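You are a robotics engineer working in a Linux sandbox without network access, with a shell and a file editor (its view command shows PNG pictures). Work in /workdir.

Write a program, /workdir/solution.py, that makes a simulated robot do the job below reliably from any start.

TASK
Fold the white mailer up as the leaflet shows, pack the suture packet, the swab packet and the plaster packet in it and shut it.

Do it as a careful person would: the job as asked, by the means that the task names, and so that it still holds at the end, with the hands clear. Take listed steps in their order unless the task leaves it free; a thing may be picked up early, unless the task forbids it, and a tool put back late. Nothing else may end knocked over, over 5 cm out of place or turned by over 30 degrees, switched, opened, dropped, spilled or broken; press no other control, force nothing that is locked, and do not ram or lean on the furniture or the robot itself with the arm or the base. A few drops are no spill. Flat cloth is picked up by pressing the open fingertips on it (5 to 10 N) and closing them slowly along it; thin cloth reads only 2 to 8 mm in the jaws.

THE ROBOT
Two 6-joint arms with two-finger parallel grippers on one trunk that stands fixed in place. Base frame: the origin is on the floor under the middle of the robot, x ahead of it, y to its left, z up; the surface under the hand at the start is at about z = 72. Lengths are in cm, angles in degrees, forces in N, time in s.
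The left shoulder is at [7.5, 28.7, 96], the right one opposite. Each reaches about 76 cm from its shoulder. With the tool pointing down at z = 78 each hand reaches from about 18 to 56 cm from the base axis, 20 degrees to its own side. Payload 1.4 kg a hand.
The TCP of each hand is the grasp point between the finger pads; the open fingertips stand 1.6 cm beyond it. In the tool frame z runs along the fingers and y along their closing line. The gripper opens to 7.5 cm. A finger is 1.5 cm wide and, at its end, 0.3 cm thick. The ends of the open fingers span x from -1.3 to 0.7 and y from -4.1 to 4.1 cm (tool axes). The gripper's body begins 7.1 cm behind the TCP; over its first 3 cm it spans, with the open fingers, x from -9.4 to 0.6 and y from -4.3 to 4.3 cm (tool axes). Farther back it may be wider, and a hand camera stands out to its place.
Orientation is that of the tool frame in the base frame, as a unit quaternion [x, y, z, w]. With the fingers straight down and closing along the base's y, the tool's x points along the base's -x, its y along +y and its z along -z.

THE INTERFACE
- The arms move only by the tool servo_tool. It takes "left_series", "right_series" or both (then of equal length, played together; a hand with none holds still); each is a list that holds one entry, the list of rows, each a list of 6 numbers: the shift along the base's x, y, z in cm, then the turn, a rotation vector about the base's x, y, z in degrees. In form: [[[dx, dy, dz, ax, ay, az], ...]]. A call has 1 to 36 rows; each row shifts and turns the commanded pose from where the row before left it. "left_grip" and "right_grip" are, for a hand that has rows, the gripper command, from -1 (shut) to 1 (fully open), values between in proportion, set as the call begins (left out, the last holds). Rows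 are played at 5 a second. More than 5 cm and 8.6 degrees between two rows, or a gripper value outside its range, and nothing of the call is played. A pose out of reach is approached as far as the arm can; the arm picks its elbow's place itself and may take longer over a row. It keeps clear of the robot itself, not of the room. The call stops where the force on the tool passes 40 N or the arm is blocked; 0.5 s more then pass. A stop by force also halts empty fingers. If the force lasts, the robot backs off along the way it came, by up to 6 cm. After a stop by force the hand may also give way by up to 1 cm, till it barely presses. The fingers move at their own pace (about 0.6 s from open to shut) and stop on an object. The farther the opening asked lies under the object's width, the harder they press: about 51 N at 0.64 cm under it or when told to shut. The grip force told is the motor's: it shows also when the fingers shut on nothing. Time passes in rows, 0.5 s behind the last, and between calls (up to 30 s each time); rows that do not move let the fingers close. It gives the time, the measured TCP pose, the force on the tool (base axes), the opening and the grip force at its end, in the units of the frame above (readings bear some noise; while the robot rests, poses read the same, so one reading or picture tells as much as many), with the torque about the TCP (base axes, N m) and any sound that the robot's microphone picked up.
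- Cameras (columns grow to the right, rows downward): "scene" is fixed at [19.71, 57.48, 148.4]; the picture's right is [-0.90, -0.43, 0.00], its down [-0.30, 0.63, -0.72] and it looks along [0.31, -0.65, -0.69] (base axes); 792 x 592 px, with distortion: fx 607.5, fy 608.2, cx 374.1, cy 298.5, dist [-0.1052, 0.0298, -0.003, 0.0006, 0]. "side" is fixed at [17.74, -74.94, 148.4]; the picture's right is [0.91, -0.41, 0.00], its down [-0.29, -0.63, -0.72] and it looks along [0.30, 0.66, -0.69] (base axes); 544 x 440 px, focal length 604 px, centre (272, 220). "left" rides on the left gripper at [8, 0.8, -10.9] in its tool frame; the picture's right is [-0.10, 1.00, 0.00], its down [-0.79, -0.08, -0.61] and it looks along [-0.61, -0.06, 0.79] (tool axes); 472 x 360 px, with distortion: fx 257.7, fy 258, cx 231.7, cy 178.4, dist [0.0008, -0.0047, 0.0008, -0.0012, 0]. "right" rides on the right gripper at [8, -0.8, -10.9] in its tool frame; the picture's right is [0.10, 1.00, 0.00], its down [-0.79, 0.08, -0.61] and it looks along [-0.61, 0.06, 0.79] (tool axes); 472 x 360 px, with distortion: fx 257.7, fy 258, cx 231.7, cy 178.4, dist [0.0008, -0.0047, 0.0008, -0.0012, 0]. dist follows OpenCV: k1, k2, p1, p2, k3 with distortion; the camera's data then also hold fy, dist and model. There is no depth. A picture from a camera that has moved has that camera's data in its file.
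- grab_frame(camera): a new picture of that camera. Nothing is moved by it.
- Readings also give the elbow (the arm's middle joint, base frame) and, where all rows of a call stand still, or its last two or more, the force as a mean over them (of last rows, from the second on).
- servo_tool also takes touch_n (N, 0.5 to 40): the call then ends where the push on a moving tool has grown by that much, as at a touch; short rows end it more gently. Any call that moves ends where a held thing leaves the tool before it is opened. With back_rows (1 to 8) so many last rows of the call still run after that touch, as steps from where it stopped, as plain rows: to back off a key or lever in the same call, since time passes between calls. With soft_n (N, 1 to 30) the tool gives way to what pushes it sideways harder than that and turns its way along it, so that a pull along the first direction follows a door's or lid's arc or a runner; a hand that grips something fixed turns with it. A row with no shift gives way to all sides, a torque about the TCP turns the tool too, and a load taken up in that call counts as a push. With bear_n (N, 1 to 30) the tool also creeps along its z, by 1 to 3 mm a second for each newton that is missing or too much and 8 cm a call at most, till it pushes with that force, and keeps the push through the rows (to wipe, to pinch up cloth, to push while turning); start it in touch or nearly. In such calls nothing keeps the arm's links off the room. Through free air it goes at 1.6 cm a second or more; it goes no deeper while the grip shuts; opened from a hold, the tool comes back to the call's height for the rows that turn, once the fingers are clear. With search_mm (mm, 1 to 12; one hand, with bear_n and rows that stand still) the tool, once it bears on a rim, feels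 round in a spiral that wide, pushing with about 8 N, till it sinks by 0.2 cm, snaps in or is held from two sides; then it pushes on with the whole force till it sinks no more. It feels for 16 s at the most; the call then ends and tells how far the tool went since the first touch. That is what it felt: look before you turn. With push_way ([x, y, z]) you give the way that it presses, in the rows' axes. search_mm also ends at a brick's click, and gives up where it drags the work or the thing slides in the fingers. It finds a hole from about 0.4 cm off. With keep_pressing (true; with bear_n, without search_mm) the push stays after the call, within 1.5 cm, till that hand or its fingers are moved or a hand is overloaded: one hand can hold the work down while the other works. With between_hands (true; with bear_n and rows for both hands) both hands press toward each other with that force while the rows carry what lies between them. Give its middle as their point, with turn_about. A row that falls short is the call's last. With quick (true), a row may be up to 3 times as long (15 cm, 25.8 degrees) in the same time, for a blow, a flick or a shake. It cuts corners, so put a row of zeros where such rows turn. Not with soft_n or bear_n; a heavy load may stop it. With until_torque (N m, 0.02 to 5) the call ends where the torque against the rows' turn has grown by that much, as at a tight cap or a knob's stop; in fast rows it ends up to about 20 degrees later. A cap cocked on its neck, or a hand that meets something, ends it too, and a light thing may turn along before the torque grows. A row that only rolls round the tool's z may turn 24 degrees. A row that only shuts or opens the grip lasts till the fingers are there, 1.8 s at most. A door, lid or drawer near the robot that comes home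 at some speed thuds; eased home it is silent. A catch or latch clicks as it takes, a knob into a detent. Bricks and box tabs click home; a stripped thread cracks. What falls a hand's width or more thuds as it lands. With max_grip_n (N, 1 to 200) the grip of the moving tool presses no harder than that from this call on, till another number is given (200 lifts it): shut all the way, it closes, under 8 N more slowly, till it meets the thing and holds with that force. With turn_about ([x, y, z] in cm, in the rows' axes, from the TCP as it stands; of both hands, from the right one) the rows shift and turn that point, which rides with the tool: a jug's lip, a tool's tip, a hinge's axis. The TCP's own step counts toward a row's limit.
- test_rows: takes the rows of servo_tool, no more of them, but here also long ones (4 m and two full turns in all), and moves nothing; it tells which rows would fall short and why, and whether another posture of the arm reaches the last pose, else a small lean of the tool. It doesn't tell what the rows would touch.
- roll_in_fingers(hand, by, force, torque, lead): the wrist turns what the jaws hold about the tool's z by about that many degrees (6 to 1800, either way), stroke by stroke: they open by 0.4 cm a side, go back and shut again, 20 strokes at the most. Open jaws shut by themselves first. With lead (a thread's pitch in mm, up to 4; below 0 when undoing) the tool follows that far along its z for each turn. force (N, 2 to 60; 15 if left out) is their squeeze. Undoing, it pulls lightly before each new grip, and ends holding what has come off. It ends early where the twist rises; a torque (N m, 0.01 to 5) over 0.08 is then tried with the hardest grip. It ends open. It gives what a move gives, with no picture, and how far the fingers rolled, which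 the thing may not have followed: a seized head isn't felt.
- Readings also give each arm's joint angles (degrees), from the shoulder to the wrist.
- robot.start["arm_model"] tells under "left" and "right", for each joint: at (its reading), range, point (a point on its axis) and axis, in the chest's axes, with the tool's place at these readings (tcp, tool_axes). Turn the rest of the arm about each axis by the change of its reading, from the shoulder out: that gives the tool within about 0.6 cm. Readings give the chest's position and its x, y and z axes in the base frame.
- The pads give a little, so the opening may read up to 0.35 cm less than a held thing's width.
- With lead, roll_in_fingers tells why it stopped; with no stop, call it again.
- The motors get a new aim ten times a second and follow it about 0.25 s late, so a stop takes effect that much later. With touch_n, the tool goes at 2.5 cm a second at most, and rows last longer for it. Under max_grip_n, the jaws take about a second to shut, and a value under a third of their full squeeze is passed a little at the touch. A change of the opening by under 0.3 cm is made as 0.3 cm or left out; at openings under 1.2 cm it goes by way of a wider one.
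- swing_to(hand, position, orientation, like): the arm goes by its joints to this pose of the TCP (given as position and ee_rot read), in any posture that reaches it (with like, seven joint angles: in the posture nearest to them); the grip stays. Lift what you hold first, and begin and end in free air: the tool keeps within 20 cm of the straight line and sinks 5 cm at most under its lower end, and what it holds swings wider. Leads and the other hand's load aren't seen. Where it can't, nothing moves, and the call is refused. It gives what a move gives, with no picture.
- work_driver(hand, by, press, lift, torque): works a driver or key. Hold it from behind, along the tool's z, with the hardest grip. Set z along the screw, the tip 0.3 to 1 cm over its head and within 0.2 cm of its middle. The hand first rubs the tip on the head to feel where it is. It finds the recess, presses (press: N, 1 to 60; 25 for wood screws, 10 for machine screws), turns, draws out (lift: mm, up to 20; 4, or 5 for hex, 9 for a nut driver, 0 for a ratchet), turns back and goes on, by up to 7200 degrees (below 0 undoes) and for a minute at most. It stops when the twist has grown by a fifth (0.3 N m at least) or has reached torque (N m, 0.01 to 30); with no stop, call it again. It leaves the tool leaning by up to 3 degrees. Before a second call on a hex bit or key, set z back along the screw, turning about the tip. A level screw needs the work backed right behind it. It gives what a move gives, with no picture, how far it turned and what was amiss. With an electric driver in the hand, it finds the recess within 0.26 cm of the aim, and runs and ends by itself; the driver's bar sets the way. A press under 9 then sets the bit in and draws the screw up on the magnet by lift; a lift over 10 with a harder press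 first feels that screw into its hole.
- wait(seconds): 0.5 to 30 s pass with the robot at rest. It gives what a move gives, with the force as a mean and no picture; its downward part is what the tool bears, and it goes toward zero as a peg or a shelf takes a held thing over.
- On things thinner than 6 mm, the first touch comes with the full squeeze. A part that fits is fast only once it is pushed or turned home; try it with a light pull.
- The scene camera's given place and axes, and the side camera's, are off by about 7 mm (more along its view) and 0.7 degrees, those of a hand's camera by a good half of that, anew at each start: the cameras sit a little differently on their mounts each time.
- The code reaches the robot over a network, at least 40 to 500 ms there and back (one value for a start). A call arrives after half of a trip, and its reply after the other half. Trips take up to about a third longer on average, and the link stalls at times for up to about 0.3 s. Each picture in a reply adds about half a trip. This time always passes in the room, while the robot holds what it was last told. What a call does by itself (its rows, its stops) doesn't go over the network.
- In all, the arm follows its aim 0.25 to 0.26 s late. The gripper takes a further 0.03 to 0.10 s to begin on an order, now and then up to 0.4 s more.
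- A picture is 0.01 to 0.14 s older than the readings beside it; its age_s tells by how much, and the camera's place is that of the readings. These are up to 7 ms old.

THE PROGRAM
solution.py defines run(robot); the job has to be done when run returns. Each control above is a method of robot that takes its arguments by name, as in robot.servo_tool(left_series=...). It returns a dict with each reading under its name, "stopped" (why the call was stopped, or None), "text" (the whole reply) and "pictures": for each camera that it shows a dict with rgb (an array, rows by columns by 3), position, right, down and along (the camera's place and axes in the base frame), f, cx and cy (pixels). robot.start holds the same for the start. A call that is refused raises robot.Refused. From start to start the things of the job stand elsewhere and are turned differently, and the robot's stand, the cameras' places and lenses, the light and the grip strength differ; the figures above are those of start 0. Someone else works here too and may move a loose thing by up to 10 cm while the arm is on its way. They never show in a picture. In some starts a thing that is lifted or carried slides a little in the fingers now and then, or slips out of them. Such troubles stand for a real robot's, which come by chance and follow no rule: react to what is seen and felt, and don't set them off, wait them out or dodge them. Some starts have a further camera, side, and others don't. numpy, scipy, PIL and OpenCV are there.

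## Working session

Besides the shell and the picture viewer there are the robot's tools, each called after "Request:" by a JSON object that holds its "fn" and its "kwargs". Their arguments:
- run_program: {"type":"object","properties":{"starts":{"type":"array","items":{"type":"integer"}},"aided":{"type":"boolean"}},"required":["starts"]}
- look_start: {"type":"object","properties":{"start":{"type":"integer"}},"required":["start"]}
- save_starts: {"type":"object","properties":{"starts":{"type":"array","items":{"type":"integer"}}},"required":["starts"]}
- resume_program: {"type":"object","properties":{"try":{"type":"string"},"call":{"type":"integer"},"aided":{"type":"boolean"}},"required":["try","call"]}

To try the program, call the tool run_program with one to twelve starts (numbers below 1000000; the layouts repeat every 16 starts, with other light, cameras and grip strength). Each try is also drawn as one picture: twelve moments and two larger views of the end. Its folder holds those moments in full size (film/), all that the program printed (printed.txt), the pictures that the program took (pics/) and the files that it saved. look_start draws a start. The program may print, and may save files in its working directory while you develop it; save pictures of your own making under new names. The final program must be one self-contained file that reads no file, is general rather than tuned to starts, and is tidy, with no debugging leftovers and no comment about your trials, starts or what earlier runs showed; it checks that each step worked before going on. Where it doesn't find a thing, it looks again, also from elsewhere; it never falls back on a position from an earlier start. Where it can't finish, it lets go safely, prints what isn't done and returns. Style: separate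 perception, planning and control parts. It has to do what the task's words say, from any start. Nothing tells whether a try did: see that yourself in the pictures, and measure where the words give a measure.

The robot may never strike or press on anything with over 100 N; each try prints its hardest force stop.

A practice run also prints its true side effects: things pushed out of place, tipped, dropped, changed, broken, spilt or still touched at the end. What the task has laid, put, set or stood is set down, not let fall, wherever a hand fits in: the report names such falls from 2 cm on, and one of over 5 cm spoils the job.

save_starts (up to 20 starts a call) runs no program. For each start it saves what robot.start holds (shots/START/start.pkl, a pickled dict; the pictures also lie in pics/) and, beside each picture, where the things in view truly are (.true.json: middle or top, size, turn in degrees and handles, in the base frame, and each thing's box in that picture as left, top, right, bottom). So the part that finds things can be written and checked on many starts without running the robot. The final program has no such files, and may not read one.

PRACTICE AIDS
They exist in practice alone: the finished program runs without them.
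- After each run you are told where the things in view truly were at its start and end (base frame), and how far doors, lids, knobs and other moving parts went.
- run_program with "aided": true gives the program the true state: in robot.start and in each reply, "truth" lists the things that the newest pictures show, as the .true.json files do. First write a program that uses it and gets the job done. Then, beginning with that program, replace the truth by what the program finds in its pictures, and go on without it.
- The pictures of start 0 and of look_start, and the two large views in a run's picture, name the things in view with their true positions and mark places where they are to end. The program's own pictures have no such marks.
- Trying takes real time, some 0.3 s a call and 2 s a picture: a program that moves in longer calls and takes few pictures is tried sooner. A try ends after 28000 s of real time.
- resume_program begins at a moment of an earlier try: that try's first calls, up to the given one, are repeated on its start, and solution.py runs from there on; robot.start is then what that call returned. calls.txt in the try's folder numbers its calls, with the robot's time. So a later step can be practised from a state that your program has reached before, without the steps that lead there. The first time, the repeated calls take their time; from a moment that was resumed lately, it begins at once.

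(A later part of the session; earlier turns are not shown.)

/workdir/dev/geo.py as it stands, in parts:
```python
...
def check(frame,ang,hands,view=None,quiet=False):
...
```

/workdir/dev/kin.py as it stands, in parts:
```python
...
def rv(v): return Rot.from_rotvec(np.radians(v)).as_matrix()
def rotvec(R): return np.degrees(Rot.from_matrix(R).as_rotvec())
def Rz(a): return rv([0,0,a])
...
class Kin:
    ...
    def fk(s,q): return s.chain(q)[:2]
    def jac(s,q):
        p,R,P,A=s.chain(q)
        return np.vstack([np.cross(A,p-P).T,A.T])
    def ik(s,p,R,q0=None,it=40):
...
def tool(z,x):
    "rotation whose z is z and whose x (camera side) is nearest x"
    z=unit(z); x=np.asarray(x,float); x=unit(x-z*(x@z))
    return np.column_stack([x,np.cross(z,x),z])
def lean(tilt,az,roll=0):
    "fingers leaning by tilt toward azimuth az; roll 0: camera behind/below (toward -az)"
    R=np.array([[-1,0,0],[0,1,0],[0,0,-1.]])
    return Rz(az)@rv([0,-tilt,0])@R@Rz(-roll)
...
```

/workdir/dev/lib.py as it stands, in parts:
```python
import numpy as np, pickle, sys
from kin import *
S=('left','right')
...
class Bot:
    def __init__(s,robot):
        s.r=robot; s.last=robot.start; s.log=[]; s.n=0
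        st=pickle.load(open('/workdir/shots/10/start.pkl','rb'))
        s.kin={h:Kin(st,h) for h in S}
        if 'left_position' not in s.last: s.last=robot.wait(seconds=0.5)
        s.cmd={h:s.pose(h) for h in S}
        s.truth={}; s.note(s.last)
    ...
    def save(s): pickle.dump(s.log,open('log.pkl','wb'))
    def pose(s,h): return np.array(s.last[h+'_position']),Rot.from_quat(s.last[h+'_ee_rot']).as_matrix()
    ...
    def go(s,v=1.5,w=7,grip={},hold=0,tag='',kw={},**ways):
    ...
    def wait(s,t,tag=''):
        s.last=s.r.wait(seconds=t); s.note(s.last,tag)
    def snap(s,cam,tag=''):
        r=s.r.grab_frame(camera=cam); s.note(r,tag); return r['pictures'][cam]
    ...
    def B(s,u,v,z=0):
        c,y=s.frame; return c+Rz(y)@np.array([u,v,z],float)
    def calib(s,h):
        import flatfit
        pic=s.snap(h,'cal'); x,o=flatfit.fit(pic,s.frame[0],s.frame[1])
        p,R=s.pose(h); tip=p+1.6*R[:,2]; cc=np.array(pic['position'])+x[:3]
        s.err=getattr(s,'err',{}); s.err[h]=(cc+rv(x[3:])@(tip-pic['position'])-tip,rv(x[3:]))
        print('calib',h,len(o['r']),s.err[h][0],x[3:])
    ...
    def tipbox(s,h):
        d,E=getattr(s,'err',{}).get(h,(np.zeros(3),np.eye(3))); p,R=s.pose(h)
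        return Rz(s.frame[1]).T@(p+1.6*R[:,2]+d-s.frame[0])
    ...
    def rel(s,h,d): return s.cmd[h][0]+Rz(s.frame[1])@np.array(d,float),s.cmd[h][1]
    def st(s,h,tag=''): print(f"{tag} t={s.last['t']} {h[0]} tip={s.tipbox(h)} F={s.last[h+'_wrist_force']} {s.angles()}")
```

```bash
cd /workdir/dev; python3 - <<'EOF'
from geo import *
np.set_printoptions(precision=2,suppress=True,linewidth=200)
L=pickle.load(open('../runs/010_start3/log.pkl','rb'))
for h in('right','left'):
    D=[];T=[];V=[];prev=None
    for e in L[1:]:
        q=np.array(e[h+'_joint angles'])[J]; qc,err=KIN[h].ik(*e['cmd'][h],q)
        tau=KIN[h].jac(q).T@np.r_[np.array(e.get(h+'_mean force',e[h+'_wrist_force']))/100,e[h+'_ft_torque']]
        if e['tag']=='free': D.append(q-qc);T.append(tau);V.append(qc-prev)
        if e['tag']=='press' and h=='right': print(q-qc,tau,e.get(h+'_mean force'),np.array(e[h+'_position'])-e['cmd'][h][0])
        prev=qc
    D,T,V=map(np.array,(D,T,V))
    for j in range(6):
        a=V[:,j]>2.5;b=V[:,j]<-2.5
        print(h,j,'+: %.2f(%.2f) tau %.2f  -: %.2f(%.2f) tau %.2f  kp %.0f'%(D[a,j].mean(),D[a,j].std(),T[a,j].mean(),D[b,j].mean(),D[b,j].std(),T[b,j].mean(),(T[a,j].mean()-T[b,j].mean())/np.radians(D[a,j].mean()-D[b,j].mean())))
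EOF
```

```text
[-0.24 -1.78 -0.41  1.32  0.9  -0.27] [-0.5  -1.37 -0.72 -0.13  0.12 -0.05] [0.51, -1.37, 4.15] [ 0.65 -0.13  1.04]
[-0.24 -2.64 -0.41  2.18  0.9  -0.27] [-0.72 -2.21 -0.4   0.25  0.12 -0.01] [-1.5, -3.18, 8.13] [ 0.66 -0.13  1.52]
[ 0.27 -3.5   1.28  2.77  0.52  0.76] [-0.19 -2.85  1.07  1.38 -0.2   0.19] [-7.33, -4.67, 13.46] [-0.69 -0.24  1.49]
[ 0.21 -3.63  1.2   5.74 -0.89  1.71] [-0.03 -3.34  1.36  1.9  -0.39  0.32] [-9.02, -4.99, 15.85] [-2.01 -0.31  1.55]
[-1.04 -2.24 -1.11  2.98 -0.7   0.13] [-1.34 -3.87 -1.54 -0.1   0.23 -0.03] [-0.29, -4.29, 12.45] [ 0.69 -0.18  1.48]
[-1.23 -1.76 -1.28  0.17  0.64 -0.68] [-1.62 -3.35 -1.81 -0.52  0.47 -0.2 ] [1.58, -4.35, 9.81] [ 2.05 -0.16  1.42]
[-1.32 -1.14 -1.45 -2.85  2.55 -1.28] [-1.96 -2.33 -2.24 -1.    0.85 -0.31] [4.76, -3.51, 4.9] [ 3.4  -0.15  1.38]
[ 0.06 -2.84  0.49  0.58  1.6   0.93] [-0.26 -2.3   0.71  0.9  -0.06  0.16] [-5.44, -3.7, 10.6] [ 0.59 -0.14  1.46]
[ 0.62 -2.19 -0.58  0.51 -0.11  1.33] [ 0.21 -1.82 -0.24  0.22 -0.3   0.15] [-2.5, -0.53, 6.83] [0.69 0.83 1.48]
[-1.34 -3.24  0.89  1.74  1.61 -0.2 ] [-1.42 -2.62  0.98  1.18  0.38  0.  ] [-5.19, -7.55, 12.43] [ 0.6  -1.23  1.48]
[ 0.06 -2.64 -0.31  1.78  1.7   1.33] [-0.56 -2.52  0.1   0.59  0.09  0.08] [-3.71, -3.67, 10.24] [ 0.63 -0.11  1.46]
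[ 0.06 -1.77 -0.21  0.82  1.6   1.13] [-0.39 -2.28 -0.41  0.18  0.02  0.07] [-2.23, -2.2, 8.14] [ 0.63 -0.11  0.97]
[ 0.06 -1.01 -0.2   0.04  1.6   1.03] [-0.48 -1.89 -0.58  0.01  0.07  0.03] [-0.96, -1.85, 6.3] [ 0.63 -0.1   0.59]
[ 0.06 -0.25 -0.17 -0.65  1.5   0.83] [-0.36 -0.99 -0.35 -0.04  0.14 -0.  ] [-0.3, -1.16, 3.17] [ 0.63 -0.1   0.2 ]
[ 0.06  0.5  -0.13 -1.44  1.4   0.83] [-0.25 -0.46 -0.55 -0.28  0.15 -0.03] [0.99, -0.07, 0.63] [ 0.62 -0.1  -0.15]
right 0 +: -0.37(0.12) tau -0.18  -: 0.53(0.12) tau 0.21  kp 25
right 1 +: -1.01(0.15) tau -0.03  -: 1.22(0.22) tau 0.53  kp 14
right 2 +: -0.71(0.05) tau -0.56  -: 0.92(0.22) tau 1.00  kp 55
right 3 +: -0.64(0.18) tau 0.00  -: 1.17(0.19) tau 0.20  kp 6
right 4 +: -0.62(0.10) tau -0.04  -: 0.89(0.12) tau 0.06  kp 4
right 5 +: -0.43(0.18) tau -0.04  -: 0.66(0.20) tau 0.03  kp 4
left 0 +: -0.22(0.14) tau -0.23  -: 0.64(0.05) tau 0.23  kp 30
left 1 +: -0.86(0.03) tau -0.01  -: 1.37(0.08) tau 0.48  kp 13
left 2 +: -0.41(0.11) tau -0.37  -: 1.19(0.16) tau 0.88  kp 45
left 3 +: -1.08(0.28) tau 0.04  -: 0.32(0.28) tau 0.18  kp 6
left 4 +: -0.56(0.20) tau -0.03  -: 0.93(0.13) tau 0.06  kp 4
left 5 +: -0.40(0.14) tau -0.04  -: 1.10(0.15) tau 0.06  kp 4
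```

```bash
cd /workdir
cat >> dev/lib.py <<'EOF'
    KP=np.array([70,60,70,20,15,12.]); LAG=np.array([.45,1.1,.8,.8,.72,.65])
    def path(s,v=1.0,w=5,grip={},hold=1,tag='',kw={},**ways):
        "ways: list of (tip in box frame,R in box frame or None,force that the tip exerts or None[,rows])"
        if not hasattr(s,'des'): s.des={}
        out={}
        for h,way in ways.items():
            if isinstance(way,tuple): way=[way]
            k=s.kin[h]
            if h not in s.des:
                d,E=getattr(s,'err',{}).get(h,(np.zeros(3),np.eye(3)))
                s.des[h]=dict(p=s.tipbox(h),R=Rz(s.frame[1]).T@E@s.pose(h)[1],F=np.zeros(3),q=s.q(h),o=k.ik(*s.cmd[h],s.q(h))[0]-s.q(h),bias=np.zeros(6))
            D=s.des[h]; out[h]=[]
            for wp in way:
                wp=list(wp)+[None]*3
                p1=np.array(wp[0],float); R1=D['R'] if wp[1] is None else wp[1]; F1=np.zeros(3) if wp[2] is None else np.array(wp[2],float)
                a=rotvec(R1@D['R'].T); n=wp[3] or int(max(1,np.ceil(np.linalg.norm(p1-D['p'])/v),np.ceil(np.linalg.norm(a)/w),np.ceil(np.linalg.norm(F1-D['F'])/3)))
                for t in np.arange(1,n+1)/n:
                    p,R=s.T(h,s.B(*(D['p']+t*(p1-D['p']))),Rz(s.frame[1])@rv(a*t)@D['R']); F=Rz(s.frame[1])@(D['F']+t*(F1-D['F']))
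                    q,e=k.ik(p,R,D['q'])
                    if e>.3: print('  IK',h,tag,round(e,1),q); raise SystemExit
                    D['o']=np.clip(D['o']+4*(q-D['q']),-s.LAG,s.LAG); D['q']=q
                    tau=k.jac(q).T@np.r_[F/100,np.cross(.016*R[:,2],F)]
                    out[h].append(k.fk(q+D['o']+D['bias']+np.degrees(tau/s.KP)))
                D.update(p=p1,R=R1,F=F1)
        return s.go(v=4.9,w=8.5,grip=grip,hold=hold,tag=tag,kw=kw,**out)
    def trim(s,h,g=.8):
        D=s.des[h]; D['bias']=D['bias']+g*(D['q']-s.q(h))
EOF
cat > solution.py <<'EOF'
import sys; sys.path.insert(0,'/workdir/dev')
from lib import *
np.set_printoptions(precision=2,suppress=True,linewidth=200)
def run(robot):
    b=Bot(robot); b.frame=(np.array([39.2,-7,72.]),0.6)
    try:
        RR=tool([.15,.5,-1],[0,-1,0]); RL=lean(30,-85,0)
        b.path(right=((-10,-15,13),RR),left=((3,6,6),RL),grip={'left':-.6,'right':-1},v=3,w=7); b.calib('left'); b.trim('left');b.trim('right')
        b.path(left=((3.5,6,1.5),RL)); b.st('left'); b.trim('left',.5)
        b.path(left=[((3.5,6,.4),RL),((3.5,6,.4),RL,(0,0,-12))],v=.5); b.st('left','hold')
        b.path(right=((-12,-7,6),RR),v=2); b.calib('right');b.trim('right',.5)
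        b.path(right=((-12.4,-6,1.5),RR)); b.st('right');b.trim('right',.5)
        b.path(right=[((-12.4,-6,.2),RR),((-12.4,-6,.2),RR,(0,0,-2))],v=.4); b.st('right','down')
        b.path(right=[((-11.9,-6,.2),RR,(5,0,-2),5)]); b.st('right','in')
        def arc(a,r=6.5): return (-5.4-r*np.cos(np.radians(a)),-6,.2+r*np.sin(np.radians(a)))
        for a in(0,4,8,15,25,35,45,55):
            b.path(right=[(arc(a),RR,(5*np.cos(np.radians(a)),0,-3*np.sin(np.radians(a))),3)]); b.st('right',f'up{a}')
        b.snap('right')
        for u in (-7.5,-5.5,-3.5,-1.5):
            b.path(right=((u,-6,3.5),RR)); b.st('right','push')
            b.path(right=((-12.5,-6,3.5),RR),v=2); b.st('right','back')
        b.wait(4); b.st('right','later')
    except SystemExit: pass
    finally: b.save()
EOF
```

```text
(no output)
```

Request:
{"fn": "run_program", "kwargs": {"starts": [10], "aided": true}}

```text
start 10: the program ran to its end; ended at 53 s after 27 calls; force stops 0; side effects: kit box is still touched; picture: runs/011_start10/film.png
truly, at the start (base frame, cm): white mailer middle [39.2, -7.0, 72.1], turned -89.0 degrees; suture packet middle [35.2, 26.6, 72.8], turned 143.0 degrees; white mailer inside top [39.6, -7.0, 72.3], turned -89.0 degrees; swab packet middle [55.9, 17.0, 72.8], turned -37.0 degrees; plaster packet middle [63.1, -27.2, 72.8], turned -47.0 degrees; white mailer right outer wall middle [39.3, -19.5, 72.1], turned to -0.0 degrees (shut 90.0, open 0.0); white mailer right front ear middle [30.9, -18.5, 72.1], turned to -0.0 degrees (shut 90.0, open 0.0); white mailer right wall top middle [39.3, -23.0, 72.1], turned to 0.0 degrees (shut 90.0, open 0.0); white mailer front wall middle [30.7, -7.1, 72.1], turned to 0.0 degrees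 (shut 90.0, open 0.0); white mailer right back ear middle [47.7, -18.3, 72.1], turned to 0.0 degrees (shut 90.0, open 0.0); white mailer right inner wall middle [39.4, -26.4, 72.1], turned to 0.0 degrees (shut 90.0, open 0.0); white mailer back wall middle [47.8, -6.9, 72.1], turned to -0.0 degrees (shut 90.0, open 0.0); white mailer right lid wing middle [56.2, -17.4, 72.1], turned to 0.0 degrees (shut 90.0, open 0.0); white mailer left front ear middle [30.7, 4.3, 72.1], turned to -0.0 degrees (shut 90.0, open 0.0); white mailer left outer wall middle [39.1, 5.5, 72.1], turned to -0.0 degrees (shut 90.0, open 0.0); white mailer lid middle [56.1, -6.9, 72.1], turned to -0.0 degrees (shut 90.0, open 0.0)
truly, at the end (base frame, cm): white mailer middle [39.4, -7.1, 72.1], turned -88.0 degrees; suture packet middle [35.2, 26.6, 72.8], turned 143.0 degrees; white mailer inside top [39.8, -7.1, 72.3], turned -88.0 degrees; swab packet middle [55.9, 17.0, 72.8], turned -37.0 degrees; plaster packet middle [63.1, -27.2, 72.8], turned -47.0 degrees; white mailer left outer wall middle [39.1, 5.4, 72.1], turned to 0.0 degrees (shut 90.0, open 0.0); white mailer left back ear middle [47.5, 4.5, 72.2], turned to 0.0 degrees (shut 90.0, open 0.0); white mailer right front ear middle [31.4, -18.7, 72.2], turned to 0.0 degrees (shut 90.0, open 0.0); white mailer front wall middle [30.9, -7.4, 72.2], turned to -0.0 degrees (shut 90.0, open 0.0); white mailer back wall middle [48.0, -6.9, 72.1], turned to 0.0 degrees (shut 90.0, open 0.0); white mailer left wall top middle [39.0, 8.9, 72.2], turned to -0.0 degrees (shut 90.0, open 0.0); white mailer left front ear middle [30.7, 4.0, 72.2], turned to 0.0 degrees (shut 90.0, open 0.0); white mailer left inner wall middle [38.9,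 12.3, 72.2], turned to -0.0 degrees (shut 90.0, open 0.0); white mailer left lid wing middle [56.1, 3.9, 72.2], turned to 0.0 degrees (shut 90.0, open 0.0); white mailer right outer wall middle [39.8, -19.6, 72.2], turned to 0.0 degrees (shut 90.0, open 0.0); white mailer lid middle [56.4, -6.6, 72.1], turned to -0.0 degrees (shut 90.0, open 0.0)
truly, parts that move: white mailer right outer wall turns from 90 (shut) to 0 (open) degrees: -0 at the start, -0 to -0 on the way, 0 at the end; white mailer right front ear turns from 90 (shut) to 0 (open) degrees: -0 at the start, -0 to -0 on the way, 0 at the end; white mailer right wall top turns from 90 (shut) to 0 (open) degrees: 0 at the start, 0 to 0 on the way, -0 at the end; white mailer front wall turns from 90 (shut) to 0 (open) degrees: 0 at the start, 0 to 0 on the way, -0 at the end; white mailer right back ear turns from 90 (shut) to 0 (open) degrees: 0 at the start, 0 to 0 on the way, 0 at the end; white mailer right inner wall turns from 90 (shut) to 0 (open) degrees: 0 at the start, 0 to 0 on the way, 0 at the end; white mailer back wall turns from 90 (shut) to 0 (open) degrees: -0 at the start, -0 to -0 on the way, 0 at the end; white mailer right lid wing turns from 90 (shut) to 0 (open) degrees: 0 at the start, 0 to 0 on the way, 0 at the end
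calib left 164 [ 0.31  0.91 -0.64] [1.55 3.79 0.61]
 t=6.4 l tip=[3.46 5.98 1.65] F=[-0.5, -0.2, 1.2]  box [39.2, -7.0, 72.1] -89.0 t0
hold t=8.8 l tip=[3.19 6.16 0.15] F=[-1.8, 1.4, 20.8]  box [39.2, -7.0, 72.1] -89.0 t0
calib right 90 [ 0.01 -0.86  0.01] [-1.25 -0.76 -0.99]
 t=13.5 r tip=[-12.64  -6.2    1.3 ] F=[0.4, -0.5, 1.8]  box [39.2, -7.0, 72.1] -90.0 t0
down t=15.5 r tip=[-12.53  -6.1    0.32] F=[-1.7, -3.3, 14.2]  box [39.2, -7.0, 72.1] -90.0 t0
in t=17.5 r tip=[-12.19  -6.27   0.37] F=[-8.0, -1.4, 9.2]  box [39.2, -7.0, 72.1] -90.0 t0
up0 t=19.0 r tip=[-12.17  -6.25   0.39] F=[-8.6, -2.9, 8.6]  box [39.2, -7.0, 72.1] -90.0 t0
up4 t=20.6 r tip=[-8.75 -4.97  2.15] F=[1.0, 0.9, -2.8]  box [39.4, -7.1, 72.1] -88.0 t0
up8 t=22.2 r tip=[-8.38 -4.74  2.72] F=[-0.7, 1.5, -2.4]  box [39.4, -7.1, 72.1] -88.0 t0
up15 t=23.8 r tip=[-8.51 -4.87  3.33] F=[-0.4, 0.4, -2.4]  box [39.4, -7.1, 72.1] -88.0 t0
up25 t=25.4 r tip=[-8.45 -5.19  4.14] F=[-1.0, 1.4, -2.7]  box [39.4, -7.1, 72.1] -88.0 t0
up35 t=27.0 r tip=[-8.28 -5.57  4.9 ] F=[-1.7, 0.8, -1.4]  box [39.4, -7.1, 72.1] -88.0 t0
up45 t=28.7 r tip=[-8.06 -5.81  5.47] F=[-1.3, 0.9, -2.4]  box [39.4, -7.1, 72.1] -88.0 t0
up55 t=30.3 r tip=[-7.7  -5.89  5.94] F=[-1.3, 0.3, -2.5]  box [39.4, -7.1, 72.1] -88.0 t0
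push t=32.3 r tip=[-7.33 -5.91  3.48] F=[-2.4, 0.1, 1.2]  box [39.4, -7.1, 72.1] -88.0 t0
back t=33.9 r tip=[-12.39  -6.02   3.59] F=[2.8, 0.5, -1.8]  box [39.4, -7.1, 72.1] -88.0 t0
push t=36.3 r tip=[-5.21 -5.91  3.71] F=[-3.4, -0.6, 1.2]  box [39.4, -7.1, 72.1] -88.0 t0
back t=38.1 r tip=[-12.48  -6.02   3.68] F=[3.3, 0.6, -1.0]  box [39.4, -7.1, 72.1] -88.0 t0
push t=40.9 r tip=[-3.19 -5.89  3.57] F=[-2.6, -0.2, 0.2]  box [39.4, -7.1, 72.1] -88.0 t0
back t=42.9 r tip=[-12.52  -5.74   3.55] F=[2.9, 1.9, -1.7]  box [39.4, -7.1, 72.1] -88.0 t0
push t=46.1 r tip=[-1.38 -5.9   3.63] F=[-3.5, 0.8, 1.5]  box [39.4, -7.1, 72.1] -88.0 t0
back t=48.3 r tip=[-12.35  -5.9    3.53] F=[3.0, 0.2, -1.5]  box [39.4, -7.1, 72.1] -88.0 t0
later t=53.0 r tip=[-12.3   -5.87   3.56] F=[2.6, 0.2, -1.0]  box [39.4, -7.1, 72.1] -88.0 t0
```

```bash
cd /workdir; df -h . | tail -1; cat > dev/tape.py <<'EOF'
"""Records every call; on a resumed try, replays the recorded replies first (dev/resume.txt: '<run dir> <call>')."""
import pickle, cv2, numpy as np, os, sys
def pack(r):
    r=dict(r); r['pictures']={c:dict(p,rgb=cv2.imencode('.png',np.ascontiguousarray(p['rgb']))[1]) for c,p in r.get('pictures',{}).items()}; return r
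def unpack(r):
    r=dict(r); r['pictures']={c:dict(p,rgb=cv2.imdecode(p['rgb'],1)) for c,p in r['pictures'].items()}; return r
def load(run):
    out=[]
    with open(f'/workdir/runs/{run}/tape.pkl','rb') as f:
        while True:
            try: out.append(pickle.load(f))
            except EOFError: return out
class Quiet:
    def write(s,t): pass
    def flush(s): pass
class Tape:
    def __init__(s,robot):
        s.robot=robot; s.Refused=robot.Refused; s.old=[]; s.n=0; s.f=open('tape.pkl','wb'); s.out=sys.stdout
        if robot.start.get('t',1)>0:
            run,n=open('/workdir/dev/resume.txt').read().split(); s.old=load(run)[:int(n)+1]; s.start=unpack(s.old[0][2]); sys.stdout=Quiet()
        else: s.start=robot.start
        pickle.dump(('start',{},pack(s.start)),s.f); s.warned=False
    def __getattr__(s,name):
        def call(**a):
            s.n+=1
            if s.n<len(s.old):
                n0,a0,r=s.old[s.n]
                same=n0==name and a0.keys()==a.keys() and all(np.shape(a0[k])==np.shape(a[k]) and (np.allclose(a0[k],a[k],atol=.02) if not isinstance(a[k],str) else a0[k]==a[k]) for k in a)
                if not same and not s.warned: s.out.write(f'TAPE DIFFERS at call {s.n}\n'); s.warned=True
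                if s.n==len(s.old)-1: sys.stdout=s.out
                pickle.dump((n0,a0,r),s.f); return unpack(r)
            r=getattr(s.robot,name)(**a); pickle.dump((name,a,pack(r)),s.f); s.f.flush(); return r
        return call
EOF
sed -i 's/^from kin import \*/from kin import *\nfrom tape import Tape/; s/        s.r=robot; s.last=robot.start/        robot=Tape(robot); s.r=robot; s.last=robot.start/' dev/lib.py
sed -i "s/print(f\"{tag} t={s.last\['t'\]} {h\[0\]} tip/print(f\"#{s.r.n} {tag} {h[0]} tip/" dev/lib.py
sed -i "s/    def save(s): .*/    def save(s): pass/" dev/lib.py
cat > solution.py <<'EOF'
import sys; sys.path.insert(0,'/workdir/dev')
from lib import *
np.set_printoptions(precision=2,suppress=True,linewidth=200)
def run(robot):
    b=Bot(robot); b.frame=(np.array([39.2,-7,72.]),0.6)
    try:
        RR=tool([.35,.15,-1],[0,-1,0]); RL=lean(35,-88,0)
        b.path(right=((-10,-15,13),RR),left=((3,6,6),RL),grip={'left':-.6,'right':-1},v=3,w=7); b.calib('left'); b.trim('left');b.trim('right')
        b.path(left=((3.5,6,1.5),RL)); b.trim('left',.5)
        b.path(left=[((3.5,6,.4),RL),((3.5,6,.4),RL,(0,0,-12))],v=.5); b.st('left','hold')
        b.path(right=((-12,-7,6),RR),v=2); b.calib('right');b.trim('right',.5)
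        b.path(right=((-12.3,-6,1.5),RR)); b.st('right');b.trim('right',.5)
        b.path(right=[((-12.3,-6,.45),RR)],v=.4); b.st('right','down')
        b.path(right=[((-12.0,-6,.45),RR,(3,0,0),5)]); b.st('right','in'); b.snap('right')
        for k in range(12):
            b.go(right=b.rel('right',[0,0,.17]),hold=1); b.st('right','up')
        b.snap('right')
    except SystemExit: pass
EOF
```

```text
/dev/vda        252G  1.6G   80G   2% /
```

Request:
{"fn": "run_program", "kwargs": {"starts": [10], "aided": true}}

```text
start 10: the program ran to its end; ended at 33 s after 23 calls; force stops 0; side effects: kit box is still touched; picture: runs/012_start10/film.png
truly, at the start (base frame, cm): white mailer middle [39.2, -7.0, 72.1], turned -89.0 degrees; suture packet middle [35.2, 26.6, 72.8], turned 143.0 degrees; white mailer inside top [39.6, -7.0, 72.3], turned -89.0 degrees; swab packet middle [55.9, 17.0, 72.8], turned -37.0 degrees; plaster packet middle [63.1, -27.2, 72.8], turned -47.0 degrees; white mailer right outer wall middle [39.3, -19.5, 72.1], turned to -0.0 degrees (shut 90.0, open 0.0); white mailer right front ear middle [30.9, -18.5, 72.1], turned to -0.0 degrees (shut 90.0, open 0.0); white mailer right wall top middle [39.3, -23.0, 72.1], turned to 0.0 degrees (shut 90.0, open 0.0); white mailer front wall middle [30.7, -7.1, 72.1], turned to 0.0 degrees (shut 90.0, open 0.0); white mailer right back ear middle [47.7, -18.3, 72.1], turned to 0.0 degrees (shut 90.0, open 0.0); white mailer right inner wall middle [39.4, -26.4, 72.1], turned to 0.0 degrees (shut 90.0, open 0.0); white mailer back wall middle [47.8, -6.9, 72.1], turned to -0.0 degrees (shut 90.0, open 0.0); white mailer right lid wing middle [56.2, -17.4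, 72.1], turned to 0.0 degrees (shut 90.0, open 0.0); white mailer left front ear middle [30.7, 4.3, 72.1], turned to -0.0 degrees (shut 90.0, open 0.0); white mailer left outer wall middle [39.1, 5.5, 72.1], turned to -0.0 degrees (shut 90.0, open 0.0); white mailer lid middle [56.1, -6.9, 72.1], turned to -0.0 degrees (shut 90.0, open 0.0)
truly, at the end (base frame, cm): white mailer middle [39.4, -7.1, 72.1], turned -88.0 degrees; suture packet middle [35.2, 26.6, 72.8], turned 143.0 degrees; white mailer inside top [39.8, -7.1, 72.3], turned -88.0 degrees; swab packet middle [55.9, 17.0, 72.8], turned -37.0 degrees; plaster packet middle [63.1, -27.2, 72.8], turned -47.0 degrees; white mailer left outer wall middle [39.0, 5.4, 72.1], turned to 0.0 degrees (shut 90.0, open 0.0); white mailer front wall middle [30.9, -7.4, 72.2], turned to -0.0 degrees (shut 90.0, open 0.0); white mailer left back ear middle [47.5, 4.5, 72.2], turned to 0.0 degrees (shut 90.0, open 0.0); white mailer right front ear middle [31.4, -18.8, 72.2], turned to 0.0 degrees (shut 90.0, open 0.0); white mailer back wall middle [48.0, -6.9, 72.1], turned to 0.0 degrees (shut 90.0, open 0.0); white mailer left wall top middle [38.9, 8.8, 72.2], turned to -0.0 degrees (shut 90.0, open 0.0); white mailer left front ear middle [30.7, 4.0, 72.2], turned to 0.0 degrees (shut 90.0, open 0.0); white mailer left inner wall middle [38.8, 12.3, 72.2], turned to -0.0 degrees (shut 90.0, open 0.0); white mailer right outer wall middle [39.8, -19.6, 72.2], turned to 0.0 degrees (shut 90.0, open 0.0); white mailer left lid wing middle [56.0, 3.9, 72.2], turned to 0.0 degrees (shut 90.0, open 0.0); white mailer lid middle [56.4, -6.6, 72.2], turned to -0.0 degrees (shut 90.0, open 0.0)
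truly, parts that move: white mailer right outer wall turns from 90 (shut) to 0 (open) degrees: -0 at the start, -0 to -0 on the way, 0 at the end; white mailer right front ear turns from 90 (shut) to 0 (open) degrees: -0 at the start, -0 to -0 on the way, 0 at the end; white mailer right wall top turns from 90 (shut) to 0 (open) degrees: 0 at the start, 0 to 0 on the way, -0 at the end; white mailer front wall turns from 90 (shut) to 0 (open) degrees: 0 at the start, 0 to 0 on the way, -0 at the end; white mailer right back ear turns from 90 (shut) to 0 (open) degrees: 0 at the start, 0 to 0 on the way, 0 at the end; white mailer right inner wall turns from 90 (shut) to 0 (open) degrees: 0 at the start, 0 to 0 on the way, 0 at the end; white mailer back wall turns from 90 (shut) to 0 (open) degrees: -0 at the start, -0 to -0 on the way, 0 at the end; white mailer right lid wing turns from 90 (shut) to 0 (open) degrees: 0 at the start, 0 to 0 on the way, 0 at the end
calib left 159 [ 0.31  0.86 -0.68] [1.52 3.98 0.65]
#4 hold l tip=[3.19 5.91 0.21] F=[-2.3, 2.8, 21.0]  box [39.2, -7.0, 72.1] -89.0 t0
calib right 63 [-0.01 -0.58  0.3 ] [-0.98 -1.35 -0.95]
#7  r tip=[-12.33  -6.18   1.39] F=[1.5, 0.3, 1.9]  box [39.2, -7.0, 72.1] -90.0 t0
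#8 down r tip=[-12.41  -6.25   0.3 ] F=[0.7, -0.9, 2.0]  box [39.2, -7.0, 72.1] -90.0 t0
#9 in r tip=[-11.6   -5.97   0.53] F=[-5.1, -0.8, 1.9]  box [39.4, -7.1, 72.1] -88.0 t0
#11 up r tip=[-11.58  -5.97   0.55] F=[-3.8, -0.9, 0.4]  box [39.4, -7.1, 72.1] -88.0 t0
#12 up r tip=[-10.86  -5.61   0.82] F=[-1.5, 0.0, -0.3]  box [39.4, -7.1, 72.1] -88.0 t0
#13 up r tip=[-10.81  -5.65   0.85] F=[-1.2, 0.9, -1.1]  box [39.4, -7.1, 72.1] -88.0 t0
#14 up r tip=[-10.79  -5.63   0.89] F=[-0.8, 0.2, -1.8]  box [39.4, -7.1, 72.1] -88.0 t0
#15 up r tip=[-10.63  -5.42   1.17] F=[0.0, -0.7, -2.9]  box [39.4, -7.1, 72.1] -88.0 t0
#16 up r tip=[-10.56  -5.4    1.31] F=[-0.2, 0.7, -2.6]  box [39.4, -7.1, 72.1] -88.0 t0
#17 up r tip=[-10.51  -5.32   1.62] F=[0.5, 0.7, -2.2]  box [39.4, -7.1, 72.1] -88.0 t0
#18 up r tip=[-10.53  -5.39   1.68] F=[-0.2, 0.5, -2.6]  box [39.4, -7.1, 72.1] -88.0 t0
#19 up r tip=[-10.57  -5.41   1.92] F=[-0.2, 0.9, -2.1]  box [39.4, -7.1, 72.1] -88.0 t0
#20 up r tip=[-10.56  -5.39   2.11] F=[0.8, 0.1, -2.6]  box [39.4, -7.1, 72.1] -88.0 t0
#21 up r tip=[-10.65  -5.5    2.15] F=[-1.6, -0.2, -3.1]  box [39.4, -7.1, 72.1] -88.0 t0
#22 up r tip=[-10.65  -5.5    2.31] F=[-0.9, 0.1, -2.7]  box [39.4, -7.1, 72.1] -88.0 t0
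```

```bash
cd /workdir; ls runs/012_start10/pics | grep png | tr '\n' ' '; python3 - <<'EOF'
import cv2,glob,numpy as np
fs=sorted(glob.glob('runs/012_start10/pics/0[0-9][0-9]_right.png'))[1:]
print(fs)
ims=[cv2.resize(cv2.imread(f)[90:210,170:290],(480,480),interpolation=cv2.INTER_CUBIC) for f in fs]
cv2.imwrite('tmp/m.png',np.hstack(ims))
EOF
```

```text
000_left.png 000_right.png 000_scene.png 000_side.png 002_left.png 007_right.png 012_right.png 028_right.png ['runs/012_start10/pics/007_right.png', 'runs/012_start10/pics/012_right.png', 'runs/012_start10/pics/028_right.png']
```

View /workdir/tmp/m.png

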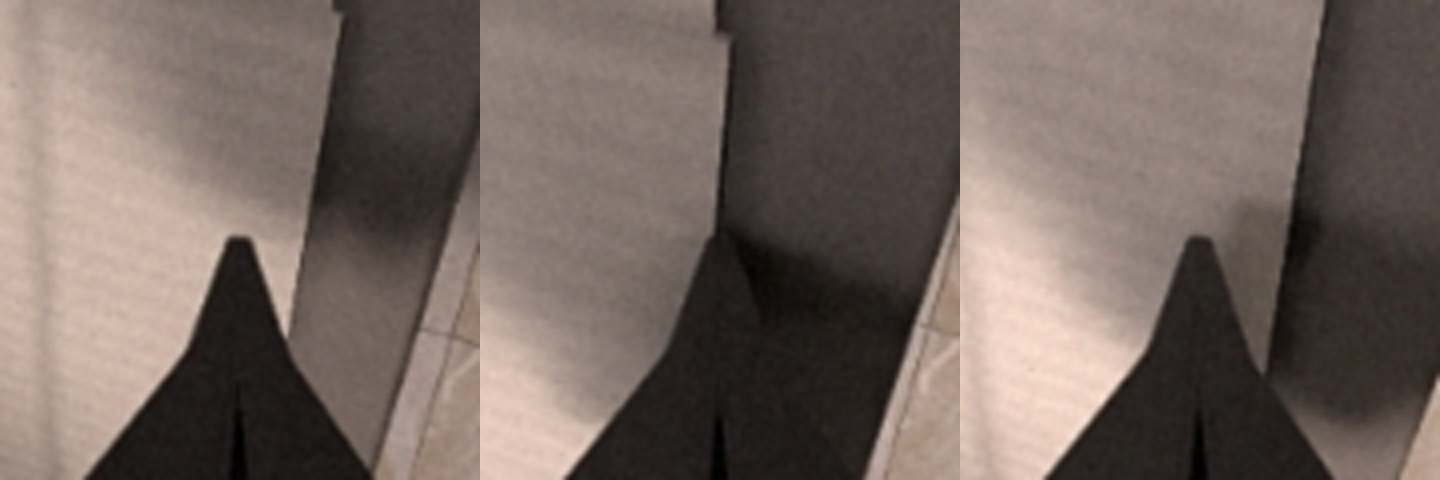

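```bash
cd /workdir/dev; python3 - <<'EOF'
from geo import *
fr=(np.array([39.2,-7,72.]),0.6)
RR=tool([.3,.3,-1],[0,-1,0]); RL=lean(35,-88)
print(RR[:,1])
off=RR[:,1]*3.75*np.sign(RR[0,1])
for t,a in(((-11.7,-5,.1),0),((-10,-5,4.5),45),((-5.4,-5,4),90)):
    check(fr,{'front':a},{'left':((0,6,.3),RL,7.5),'right':(np.array(t)+off,RR,7.5)})
EOF
cd ..; cat > solution.py <<'EOF'
import sys; sys.path.insert(0,'/workdir/dev')
from lib import *
np.set_printoptions(precision=2,suppress=True,linewidth=200)
def run(robot):
    b=Bot(robot); b.frame=(np.array([39.2,-7,72.]),0.6)
    try:
        RR=tool([.3,.3,-1],[0,-1,0]); RL=lean(35,-88,0); off=RR[:,1]*3.75*np.sign(RR[0,1]); print(off)
        b.path(right=((-8,-15,13),RR),left=((0,6,6),RL),grip={'left':1,'right':1},v=3,w=7); b.calib('left'); b.trim('left');b.trim('right')
        b.path(left=((0,6.5,1.5),RL)); b.trim('left',.5)
        b.path(left=[((0,6.5,.4),RL),((0,6.5,.4),RL,(0,0,-14))],v=.5); b.st('left','hold')
        b.path(right=(off+(-12,-7,5),RR),v=2); b.calib('right');b.trim('right',.5)
        b.path(right=(off+(-12.2,-5.5,1.5),RR)); b.st('right');b.trim('right',.5)
        b.path(right=[(off+(-12.2,-5.5,.35),RR)],v=.4); b.st('right','down')
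        b.path(right=[(off+(-11.8,-5.5,.35),RR,(6,0,-1),5)]); b.st('right','in'); b.snap('right')
        for k in range(10):
            b.go(right=b.rel('right',[0,0,.2]),hold=1); b.st('right','up')
        b.snap('right')
    except SystemExit: pass
EOF
```

```text
[-0.95782629  0.         -0.28734789]
l: q=[ 36  44 106   6  64 -45]  beam 8.0 low 4.7cam base:fa0=0.0 | r: q=[ 41  22 145 -10  88 -52]  beam 6.1fa3 low 7.8plate front:fa0=0.0 | arms 0.2 fb3 fb2
l: q=[ 36  44 106   6  64 -45]  beam 8.0 low 4.7cam base:fa0=0.0 | r: q=[ 38  14 140   4  87 -54]  beam 7.8fa3 low 12.2plate front:fa0=0.0 | arms 2.6 plate fb2
l: q=[ 36  44 106   6  64 -45]  beam 8.0 low 4.7cam base:fa0=0.0 front:fb3=0.0 Lfe:fb2=0.0 | r: q=[ 33  21 131   6  85 -59]  beam 8.0 low 11.7plate front:fa0=0.0 | arms 2.2 fb3 fa2
```

Request:
{"fn": "run_program", "kwargs": {"starts": [10], "aided": true}}

```text
start 10: the program ran to its end; ended at 31 s after 21 calls; force stops 0; side effects: kit box is still touched; picture: runs/013_start10/film.png
truly, at the start (base frame, cm): white mailer middle [39.2, -7.0, 72.1], turned -89.0 degrees; suture packet middle [35.2, 26.6, 72.8], turned 143.0 degrees; white mailer inside top [39.6, -7.0, 72.3], turned -89.0 degrees; swab packet middle [55.9, 17.0, 72.8], turned -37.0 degrees; plaster packet middle [63.1, -27.2, 72.8], turned -47.0 degrees; white mailer right outer wall middle [39.3, -19.5, 72.1], turned to -0.0 degrees (shut 90.0, open 0.0); white mailer right front ear middle [30.9, -18.5, 72.1], turned to -0.0 degrees (shut 90.0, open 0.0); white mailer right wall top middle [39.3, -23.0, 72.1], turned to 0.0 degrees (shut 90.0, open 0.0); white mailer front wall middle [30.7, -7.1, 72.1], turned to 0.0 degrees (shut 90.0, open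 0.0); white mailer right back ear middle [47.7, -18.3, 72.1], turned to 0.0 degrees (shut 90.0, open 0.0); white mailer right inner wall middle [39.4, -26.4, 72.1], turned to 0.0 degrees (shut 90.0, open 0.0); white mailer back wall middle [47.8, -6.9, 72.1], turned to -0.0 degrees (shut 90.0, open 0.0); white mailer right lid wing middle [56.2, -17.4, 72.1], turned to 0.0 degrees (shut 90.0, open 0.0); white mailer left front ear middle [30.7, 4.3, 72.1], turned to -0.0 degrees (shut 90.0, open 0.0); white mailer left outer wall middle [39.1, 5.5, 72.1], turned to -0.0 degrees (shut 90.0, open 0.0); white mailer lid middle [56.1, -6.9, 72.1], turned to -0.0 degrees (shut 90.0, open 0.0)
truly, at the end (base frame, cm): white mailer middle [39.4, -7.1, 72.1], turned -89.0 degrees; suture packet middle [35.2, 26.6, 72.8], turned 143.0 degrees; white mailer inside top [39.8, -7.1, 72.3], turned -89.0 degrees; swab packet middle [55.9, 17.0, 72.8], turned -37.0 degrees; plaster packet middle [63.1, -27.2, 72.8], turned -47.0 degrees; white mailer left outer wall middle [39.1, 5.4, 72.2], turned to 0.0 degrees (shut 90.0, open 0.0); white mailer front wall middle [30.9, -7.3, 72.2], turned to 0.8 degrees (shut 90.0, open 0.0); white mailer right front ear middle [31.2, -18.6, 72.2], turned to 0.0 degrees (shut 90.0, open 0.0); white mailer left wall top middle [39.0, 8.9, 72.2], turned to -0.0 degrees (shut 90.0, open 0.0); white mailer left front ear middle [30.7, 4.1, 72.2], turned to 0.0 degrees (shut 90.0, open 0.0); white mailer left back ear middle [47.6, 4.5, 72.2], turned to 0.0 degrees (shut 90.0, open 0.0); white mailer right outer wall middle [39.6, -19.6, 72.2], turned to -0.0 degrees (shut 90.0, open 0.0); white mailer back wall middle [47.9, -6.9, 72.1], turned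 to 0.0 degrees (shut 90.0, open 0.0); white mailer left inner wall middle [39.0, 12.3, 72.2], turned to -0.0 degrees (shut 90.0, open 0.0); white mailer right wall top middle [39.7, -23.1, 72.1], turned to 0.0 degrees (shut 90.0, open 0.0); white mailer right inner wall middle [39.8, -26.5, 72.2], turned to -0.0 degrees (shut 90.0, open 0.0)
truly, parts that move: white mailer right outer wall turns from 90 (shut) to 0 (open) degrees: -0 at the start, -0 to -0 on the way, -0 at the end; white mailer right front ear turns from 90 (shut) to 0 (open) degrees: -0 at the start, -0 to -0 on the way, 0 at the end; white mailer right wall top turns from 90 (shut) to 0 (open) degrees: 0 at the start, 0 to 0 on the way, 0 at the end; white mailer front wall turns from 90 (shut) to 0 (open) degrees: 0 at the start, 0 to 3.1 on the way, 0.8 at the end; white mailer right back ear turns from 90 (shut) to 0 (open) degrees: 0 at the start, 0 to 0 on the way, 0 at the end; white mailer right inner wall turns from 90 (shut) to 0 (open) degrees: 0 at the start, 0 to 0 on the way, -0 at the end; white mailer back wall turns from 90 (shut) to 0 (open) degrees: -0 at the start, -0 to -0 on the way, 0 at the end; white mailer right lid wing turns from 90 (shut) to 0 (open) degrees: 0 at the start, 0 to 0 on the way, 0 at the end
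[ 3.59 -0.    1.08]
calib left 160 [ 0.35  0.84 -0.69] [1.7  3.84 0.61]
#4 hold l tip=[-0.45  6.46  0.21] F=[-3.9, 4.1, 24.9]  box [39.2, -7.0, 72.1] -89.0 t0
calib right 119 [-0.06 -0.82  0.17] [-0.83 -0.67 -0.84]
#7  r tip=[-8.58 -5.61  2.46] F=[-1.8, -2.1, 1.4]  box [39.2, -7.0, 72.1] -90.0 t0
#8 down r tip=[-8.54 -5.45  1.46] F=[0.2, -1.6, 5.3]  box [39.2, -7.0, 72.1] -90.0 t0
#9 in r tip=[-7.9  -5.79  1.5 ] F=[-6.5, -0.8, 0.8]  box [39.3, -7.1, 72.1] -89.0 t0
#11 up r tip=[-7.88 -5.8   1.51] F=[-6.2, -0.6, -0.1]  box [39.3, -7.1, 72.1] -89.0 t0
#12 up r tip=[-7.86 -5.8   1.53] F=[-4.5, -0.9, -1.4]  box [39.4, -7.1, 72.1] -89.0 t0
#13 up r tip=[-7.85 -5.8   1.55] F=[-4.2, -0.2, -1.4]  box [39.4, -7.1, 72.1] -89.0 t0
#14 up r tip=[-7.84 -5.81  1.58] F=[-3.5, 0.0, -4.0]  box [39.4, -7.1, 72.1] -89.0 t0
#15 up r tip=[-7.84 -5.82  1.67] F=[-4.1, 0.8, -3.9] frontW=1 box [39.4, -7.1, 72.1] -89.0 t0
#16 up r tip=[-7.83 -5.83  1.86] F=[-3.2, 0.0, -4.3] frontW=3 box [39.4, -7.1, 72.1] -89.0 t0
#17 up r tip=[-6.98 -5.72  2.59] F=[-0.4, -0.5, -2.2] frontW=1 box [39.4, -7.1, 72.1] -89.0 t0
#18 up r tip=[-5.95 -5.26  3.28] F=[-0.9, 0.5, -3.1] frontW=1 box [39.4, -7.1, 72.1] -89.0 t0
#19 up r tip=[-5.78 -5.15  3.54] F=[-0.7, 0.2, -3.2] frontW=1 box [39.4, -7.1, 72.1] -89.0 t0
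#20 up r tip=[-5.66 -5.03  3.78] F=[-1.1, 0.4, -2.4] frontW=1 box [39.4, -7.1, 72.1] -89.0 t0
```

```bash
cd /workdir; echo "013_start10 8" > dev/resume.txt; python3 - <<'EOF'
s=open('solution.py').read()
a=s.index("        b.path(right=[(off+(-11.8")
s=s[:a]+"""        def arc(a,r=6.2): return off+(-5.3-r*np.cos(np.radians(a)),-5.7,.35+r*np.sin(np.radians(a)))
        b.path(right=[(arc(0),RR,(10,0,-3),6)]); b.st('right','in')
        for a in(4,8,14,20,28,36,45,55):
            b.path(right=[(arc(a),RR,(10*np.cos(np.radians(a)),0,-3-3*np.sin(np.radians(a))),3)]); b.st('right',f'up{a}')
        b.snap('right')
        b.path(right=(off+(-12.5,-6,3.5),RR),v=2); b.st('right','back')
        for u in (-7.5,-6,-5):
            b.path(right=(off+(u,-6,3.5),RR)); b.st('right','push')
            b.path(right=(off+(-12,-6,3.5),RR),v=2); b.st('right','back')
    except SystemExit: pass
"""
open('solution.py','w').write(s)
EOF
```

```text
(no output)
```

Request:
{"fn": "resume_program", "kwargs": {"try": "runs/013_start10", "call": 8, "aided": true}}

```text
start 10: the program ran to its end; ended at 46 s after 17 calls; force stops 0; side effects: kit box is still touched; picture: runs/014_start10/film.png
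truly, at the start (base frame, cm): white mailer middle [39.2, -7.0, 72.1], turned -89.0 degrees; suture packet middle [35.2, 26.6, 72.8], turned 143.0 degrees; white mailer inside top [39.6, -7.0, 72.3], turned -89.0 degrees; swab packet middle [55.9, 17.0, 72.8], turned -37.0 degrees; plaster packet middle [63.1, -27.2, 72.8], turned -47.0 degrees; white mailer right outer wall middle [39.3, -19.5, 72.1], turned to -0.0 degrees (shut 90.0, open 0.0); white mailer right front ear middle [30.9, -18.5, 72.1], turned to -0.0 degrees (shut 90.0, open 0.0); white mailer right wall top middle [39.3, -23.0, 72.1], turned to 0.0 degrees (shut 90.0, open 0.0); white mailer front wall middle [30.7, -7.1, 72.1], turned to 0.0 degrees (shut 90.0, open 0.0); white mailer right back ear middle [47.7, -18.3, 72.1], turned to 0.0 degrees (shut 90.0, open 0.0); white mailer right inner wall middle [39.4, -26.4, 72.1], turned to 0.0 degrees (shut 90.0, open 0.0); white mailer back wall middle [47.8, -6.9, 72.1], turned to -0.0 degrees (shut 90.0, open 0.0); white mailer right lid wing middle [56.2, -17.4, 72.1], turned to 0.0 degrees (shut 90.0, open 0.0); white mailer left front ear middle [30.7, 4.3, 72.1], turned to -0.0 degrees (shut 90.0, open 0.0); white mailer left outer wall middle [39.1, 5.5, 72.1], turned to -0.0 degrees (shut 90.0, open 0.0); white mailer lid middle [56.1, -6.9, 72.1], turned to -0.0 degrees (shut 90.0, open 0.0)
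truly, at the end (base frame, cm): white mailer middle [39.8, -7.2, 72.1], turned -87.0 degrees; suture packet middle [35.2, 26.6, 72.8], turned 143.0 degrees; white mailer inside top [40.2, -7.1, 72.3], turned -87.0 degrees; swab packet middle [55.9, 17.0, 72.8], turned -37.0 degrees; plaster packet middle [63.1, -27.2, 72.8], turned -47.0 degrees; white mailer left outer wall middle [39.2, 5.3, 72.2], turned to 0.0 degrees (shut 90.0, open 0.0); white mailer front wall middle [31.3, -7.5, 72.2], turned to 0.1 degrees (shut 90.0, open 0.0); white mailer right front ear middle [31.9, -18.9, 72.2], turned to 0.0 degrees (shut 90.0, open 0.0); white mailer left wall top middle [39.1, 8.8, 72.2], turned to -0.0 degrees (shut 90.0, open 0.0); white mailer left front ear middle [30.9, 3.8, 72.2], turned to 0.0 degrees (shut 90.0, open 0.0); white mailer left back ear middle [47.7, 4.6, 72.2], turned to 0.0 degrees (shut 90.0, open 0.0); white mailer back wall middle [48.4, -6.8, 72.1], turned to 0.0 degrees (shut 90.0, open 0.0); white mailer left inner wall middle [38.9, 12.2, 72.2], turned to -0.0 degrees (shut 90.0, open 0.0); white mailer right outer wall middle [40.4, -19.6, 72.2], turned to 0.0 degrees (shut 90.0, open 0.0); white mailer right wall top middle [40.5, -23.1, 72.2], turned to -0.0 degrees (shut 90.0, open 0.0); white mailer left lid wing middle [56.3, 4.1, 72.2], turned to 0.0 degrees (shut 90.0, open 0.0)
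truly, parts that move: white mailer right outer wall turns from 90 (shut) to 0 (open) degrees: -0 at the start, -0 to -0 on the way, 0 at the end; white mailer right front ear turns from 90 (shut) to 0 (open) degrees: -0 at the start, -0 to -0 on the way, 0 at the end; white mailer right wall top turns from 90 (shut) to 0 (open) degrees: 0 at the start, 0 to 0 on the way, -0 at the end; white mailer front wall turns from 90 (shut) to 0 (open) degrees: 0 at the start, 0 to 6.6 on the way, 0.1 at the end; white mailer right back ear turns from 90 (shut) to 0 (open) degrees: 0 at the start, 0 to 0 on the way, 0 at the end; white mailer right inner wall turns from 90 (shut) to 0 (open) degrees: 0 at the start, 0 to 0 on the way, 0 at the end; white mailer back wall turns from 90 (shut) to 0 (open) degrees: -0 at the start, -0 to -0 on the way, 0 at the end; white mailer right lid wing turns from 90 (shut) to 0 (open) degrees: 0 at the start, 0 to 0 on the way, 0 at the end
#8 down r tip=[-8.54 -5.45  1.46] F=[0.2, -1.6, 5.3]  box [39.2, -7.0, 72.1] -90.0 t0
#9 in r tip=[-7.29 -6.16  1.52] F=[-8.3, -2.4, 1.3]  box [39.7, -7.1, 72.1] -87.0 t0
#10 up4 r tip=[-7.22 -6.13  1.92] F=[-4.9, -0.6, -4.0] frontW=3 box [39.8, -7.1, 72.1] -87.0 t0
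#11 up8 r tip=[-7.13 -6.15  2.3 ] F=[-3.7, -0.6, -4.9] frontW=7 box [39.8, -7.1, 72.1] -87.0 t0
#12 up14 r tip=[-3.53 -4.67  5.13] F=[0.0, 1.5, -2.2]  box [39.8, -7.1, 72.1] -87.0 t0
#13 up20 r tip=[-3.47 -4.77  5.53] F=[-0.2, 0.2, -3.4]  box [39.8, -7.1, 72.1] -87.0 t0
#14 up28 r tip=[-3.6  -4.98  5.92] F=[-1.0, 0.6, -3.1]  box [39.8, -7.1, 72.1] -87.0 t0
#15 up36 r tip=[-3.52 -5.42  6.39] F=[-1.3, 0.6, -2.1]  box [39.8, -7.1, 72.1] -87.0 t0
#16 up45 r tip=[-3.58 -5.68  6.63] F=[-1.7, 0.1, -2.2]  box [39.8, -7.1, 72.1] -87.0 t0
#17 up55 r tip=[-3.5  -5.82  6.9 ] F=[-2.2, -0.2, -1.7]  box [39.8, -7.1, 72.1] -87.0 t0
#19 back r tip=[-8.79 -6.07  4.55] F=[3.5, 1.0, -2.5]  box [39.8, -7.1, 72.1] -87.0 t0
#20 push r tip=[-3.78 -5.91  4.56] F=[-3.1, -0.6, 0.6]  box [39.8, -7.1, 72.1] -87.0 t0
#21 back r tip=[-8.44 -5.93  4.67] F=[2.9, 1.1, -1.4]  box [39.8, -7.1, 72.1] -87.0 t0
#22 push r tip=[-2.2  -6.03  4.51] F=[-3.0, -0.4, 0.8]  box [39.8, -7.2, 72.1] -87.0 t0
#23 back r tip=[-8.32 -5.95  4.7 ] F=[2.6, 1.6, -2.1]  box [39.8, -7.2, 72.1] -87.0 t0
#24 push r tip=[-1.25 -5.78  4.55] F=[-2.9, -0.9, 1.6]  box [39.8, -7.2, 72.1] -87.0 t0
#25 back r tip=[-8.5  -5.89  4.59] F=[3.7, 1.0, -1.4]  box [39.8, -7.2, 72.1] -87.0 t0
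```

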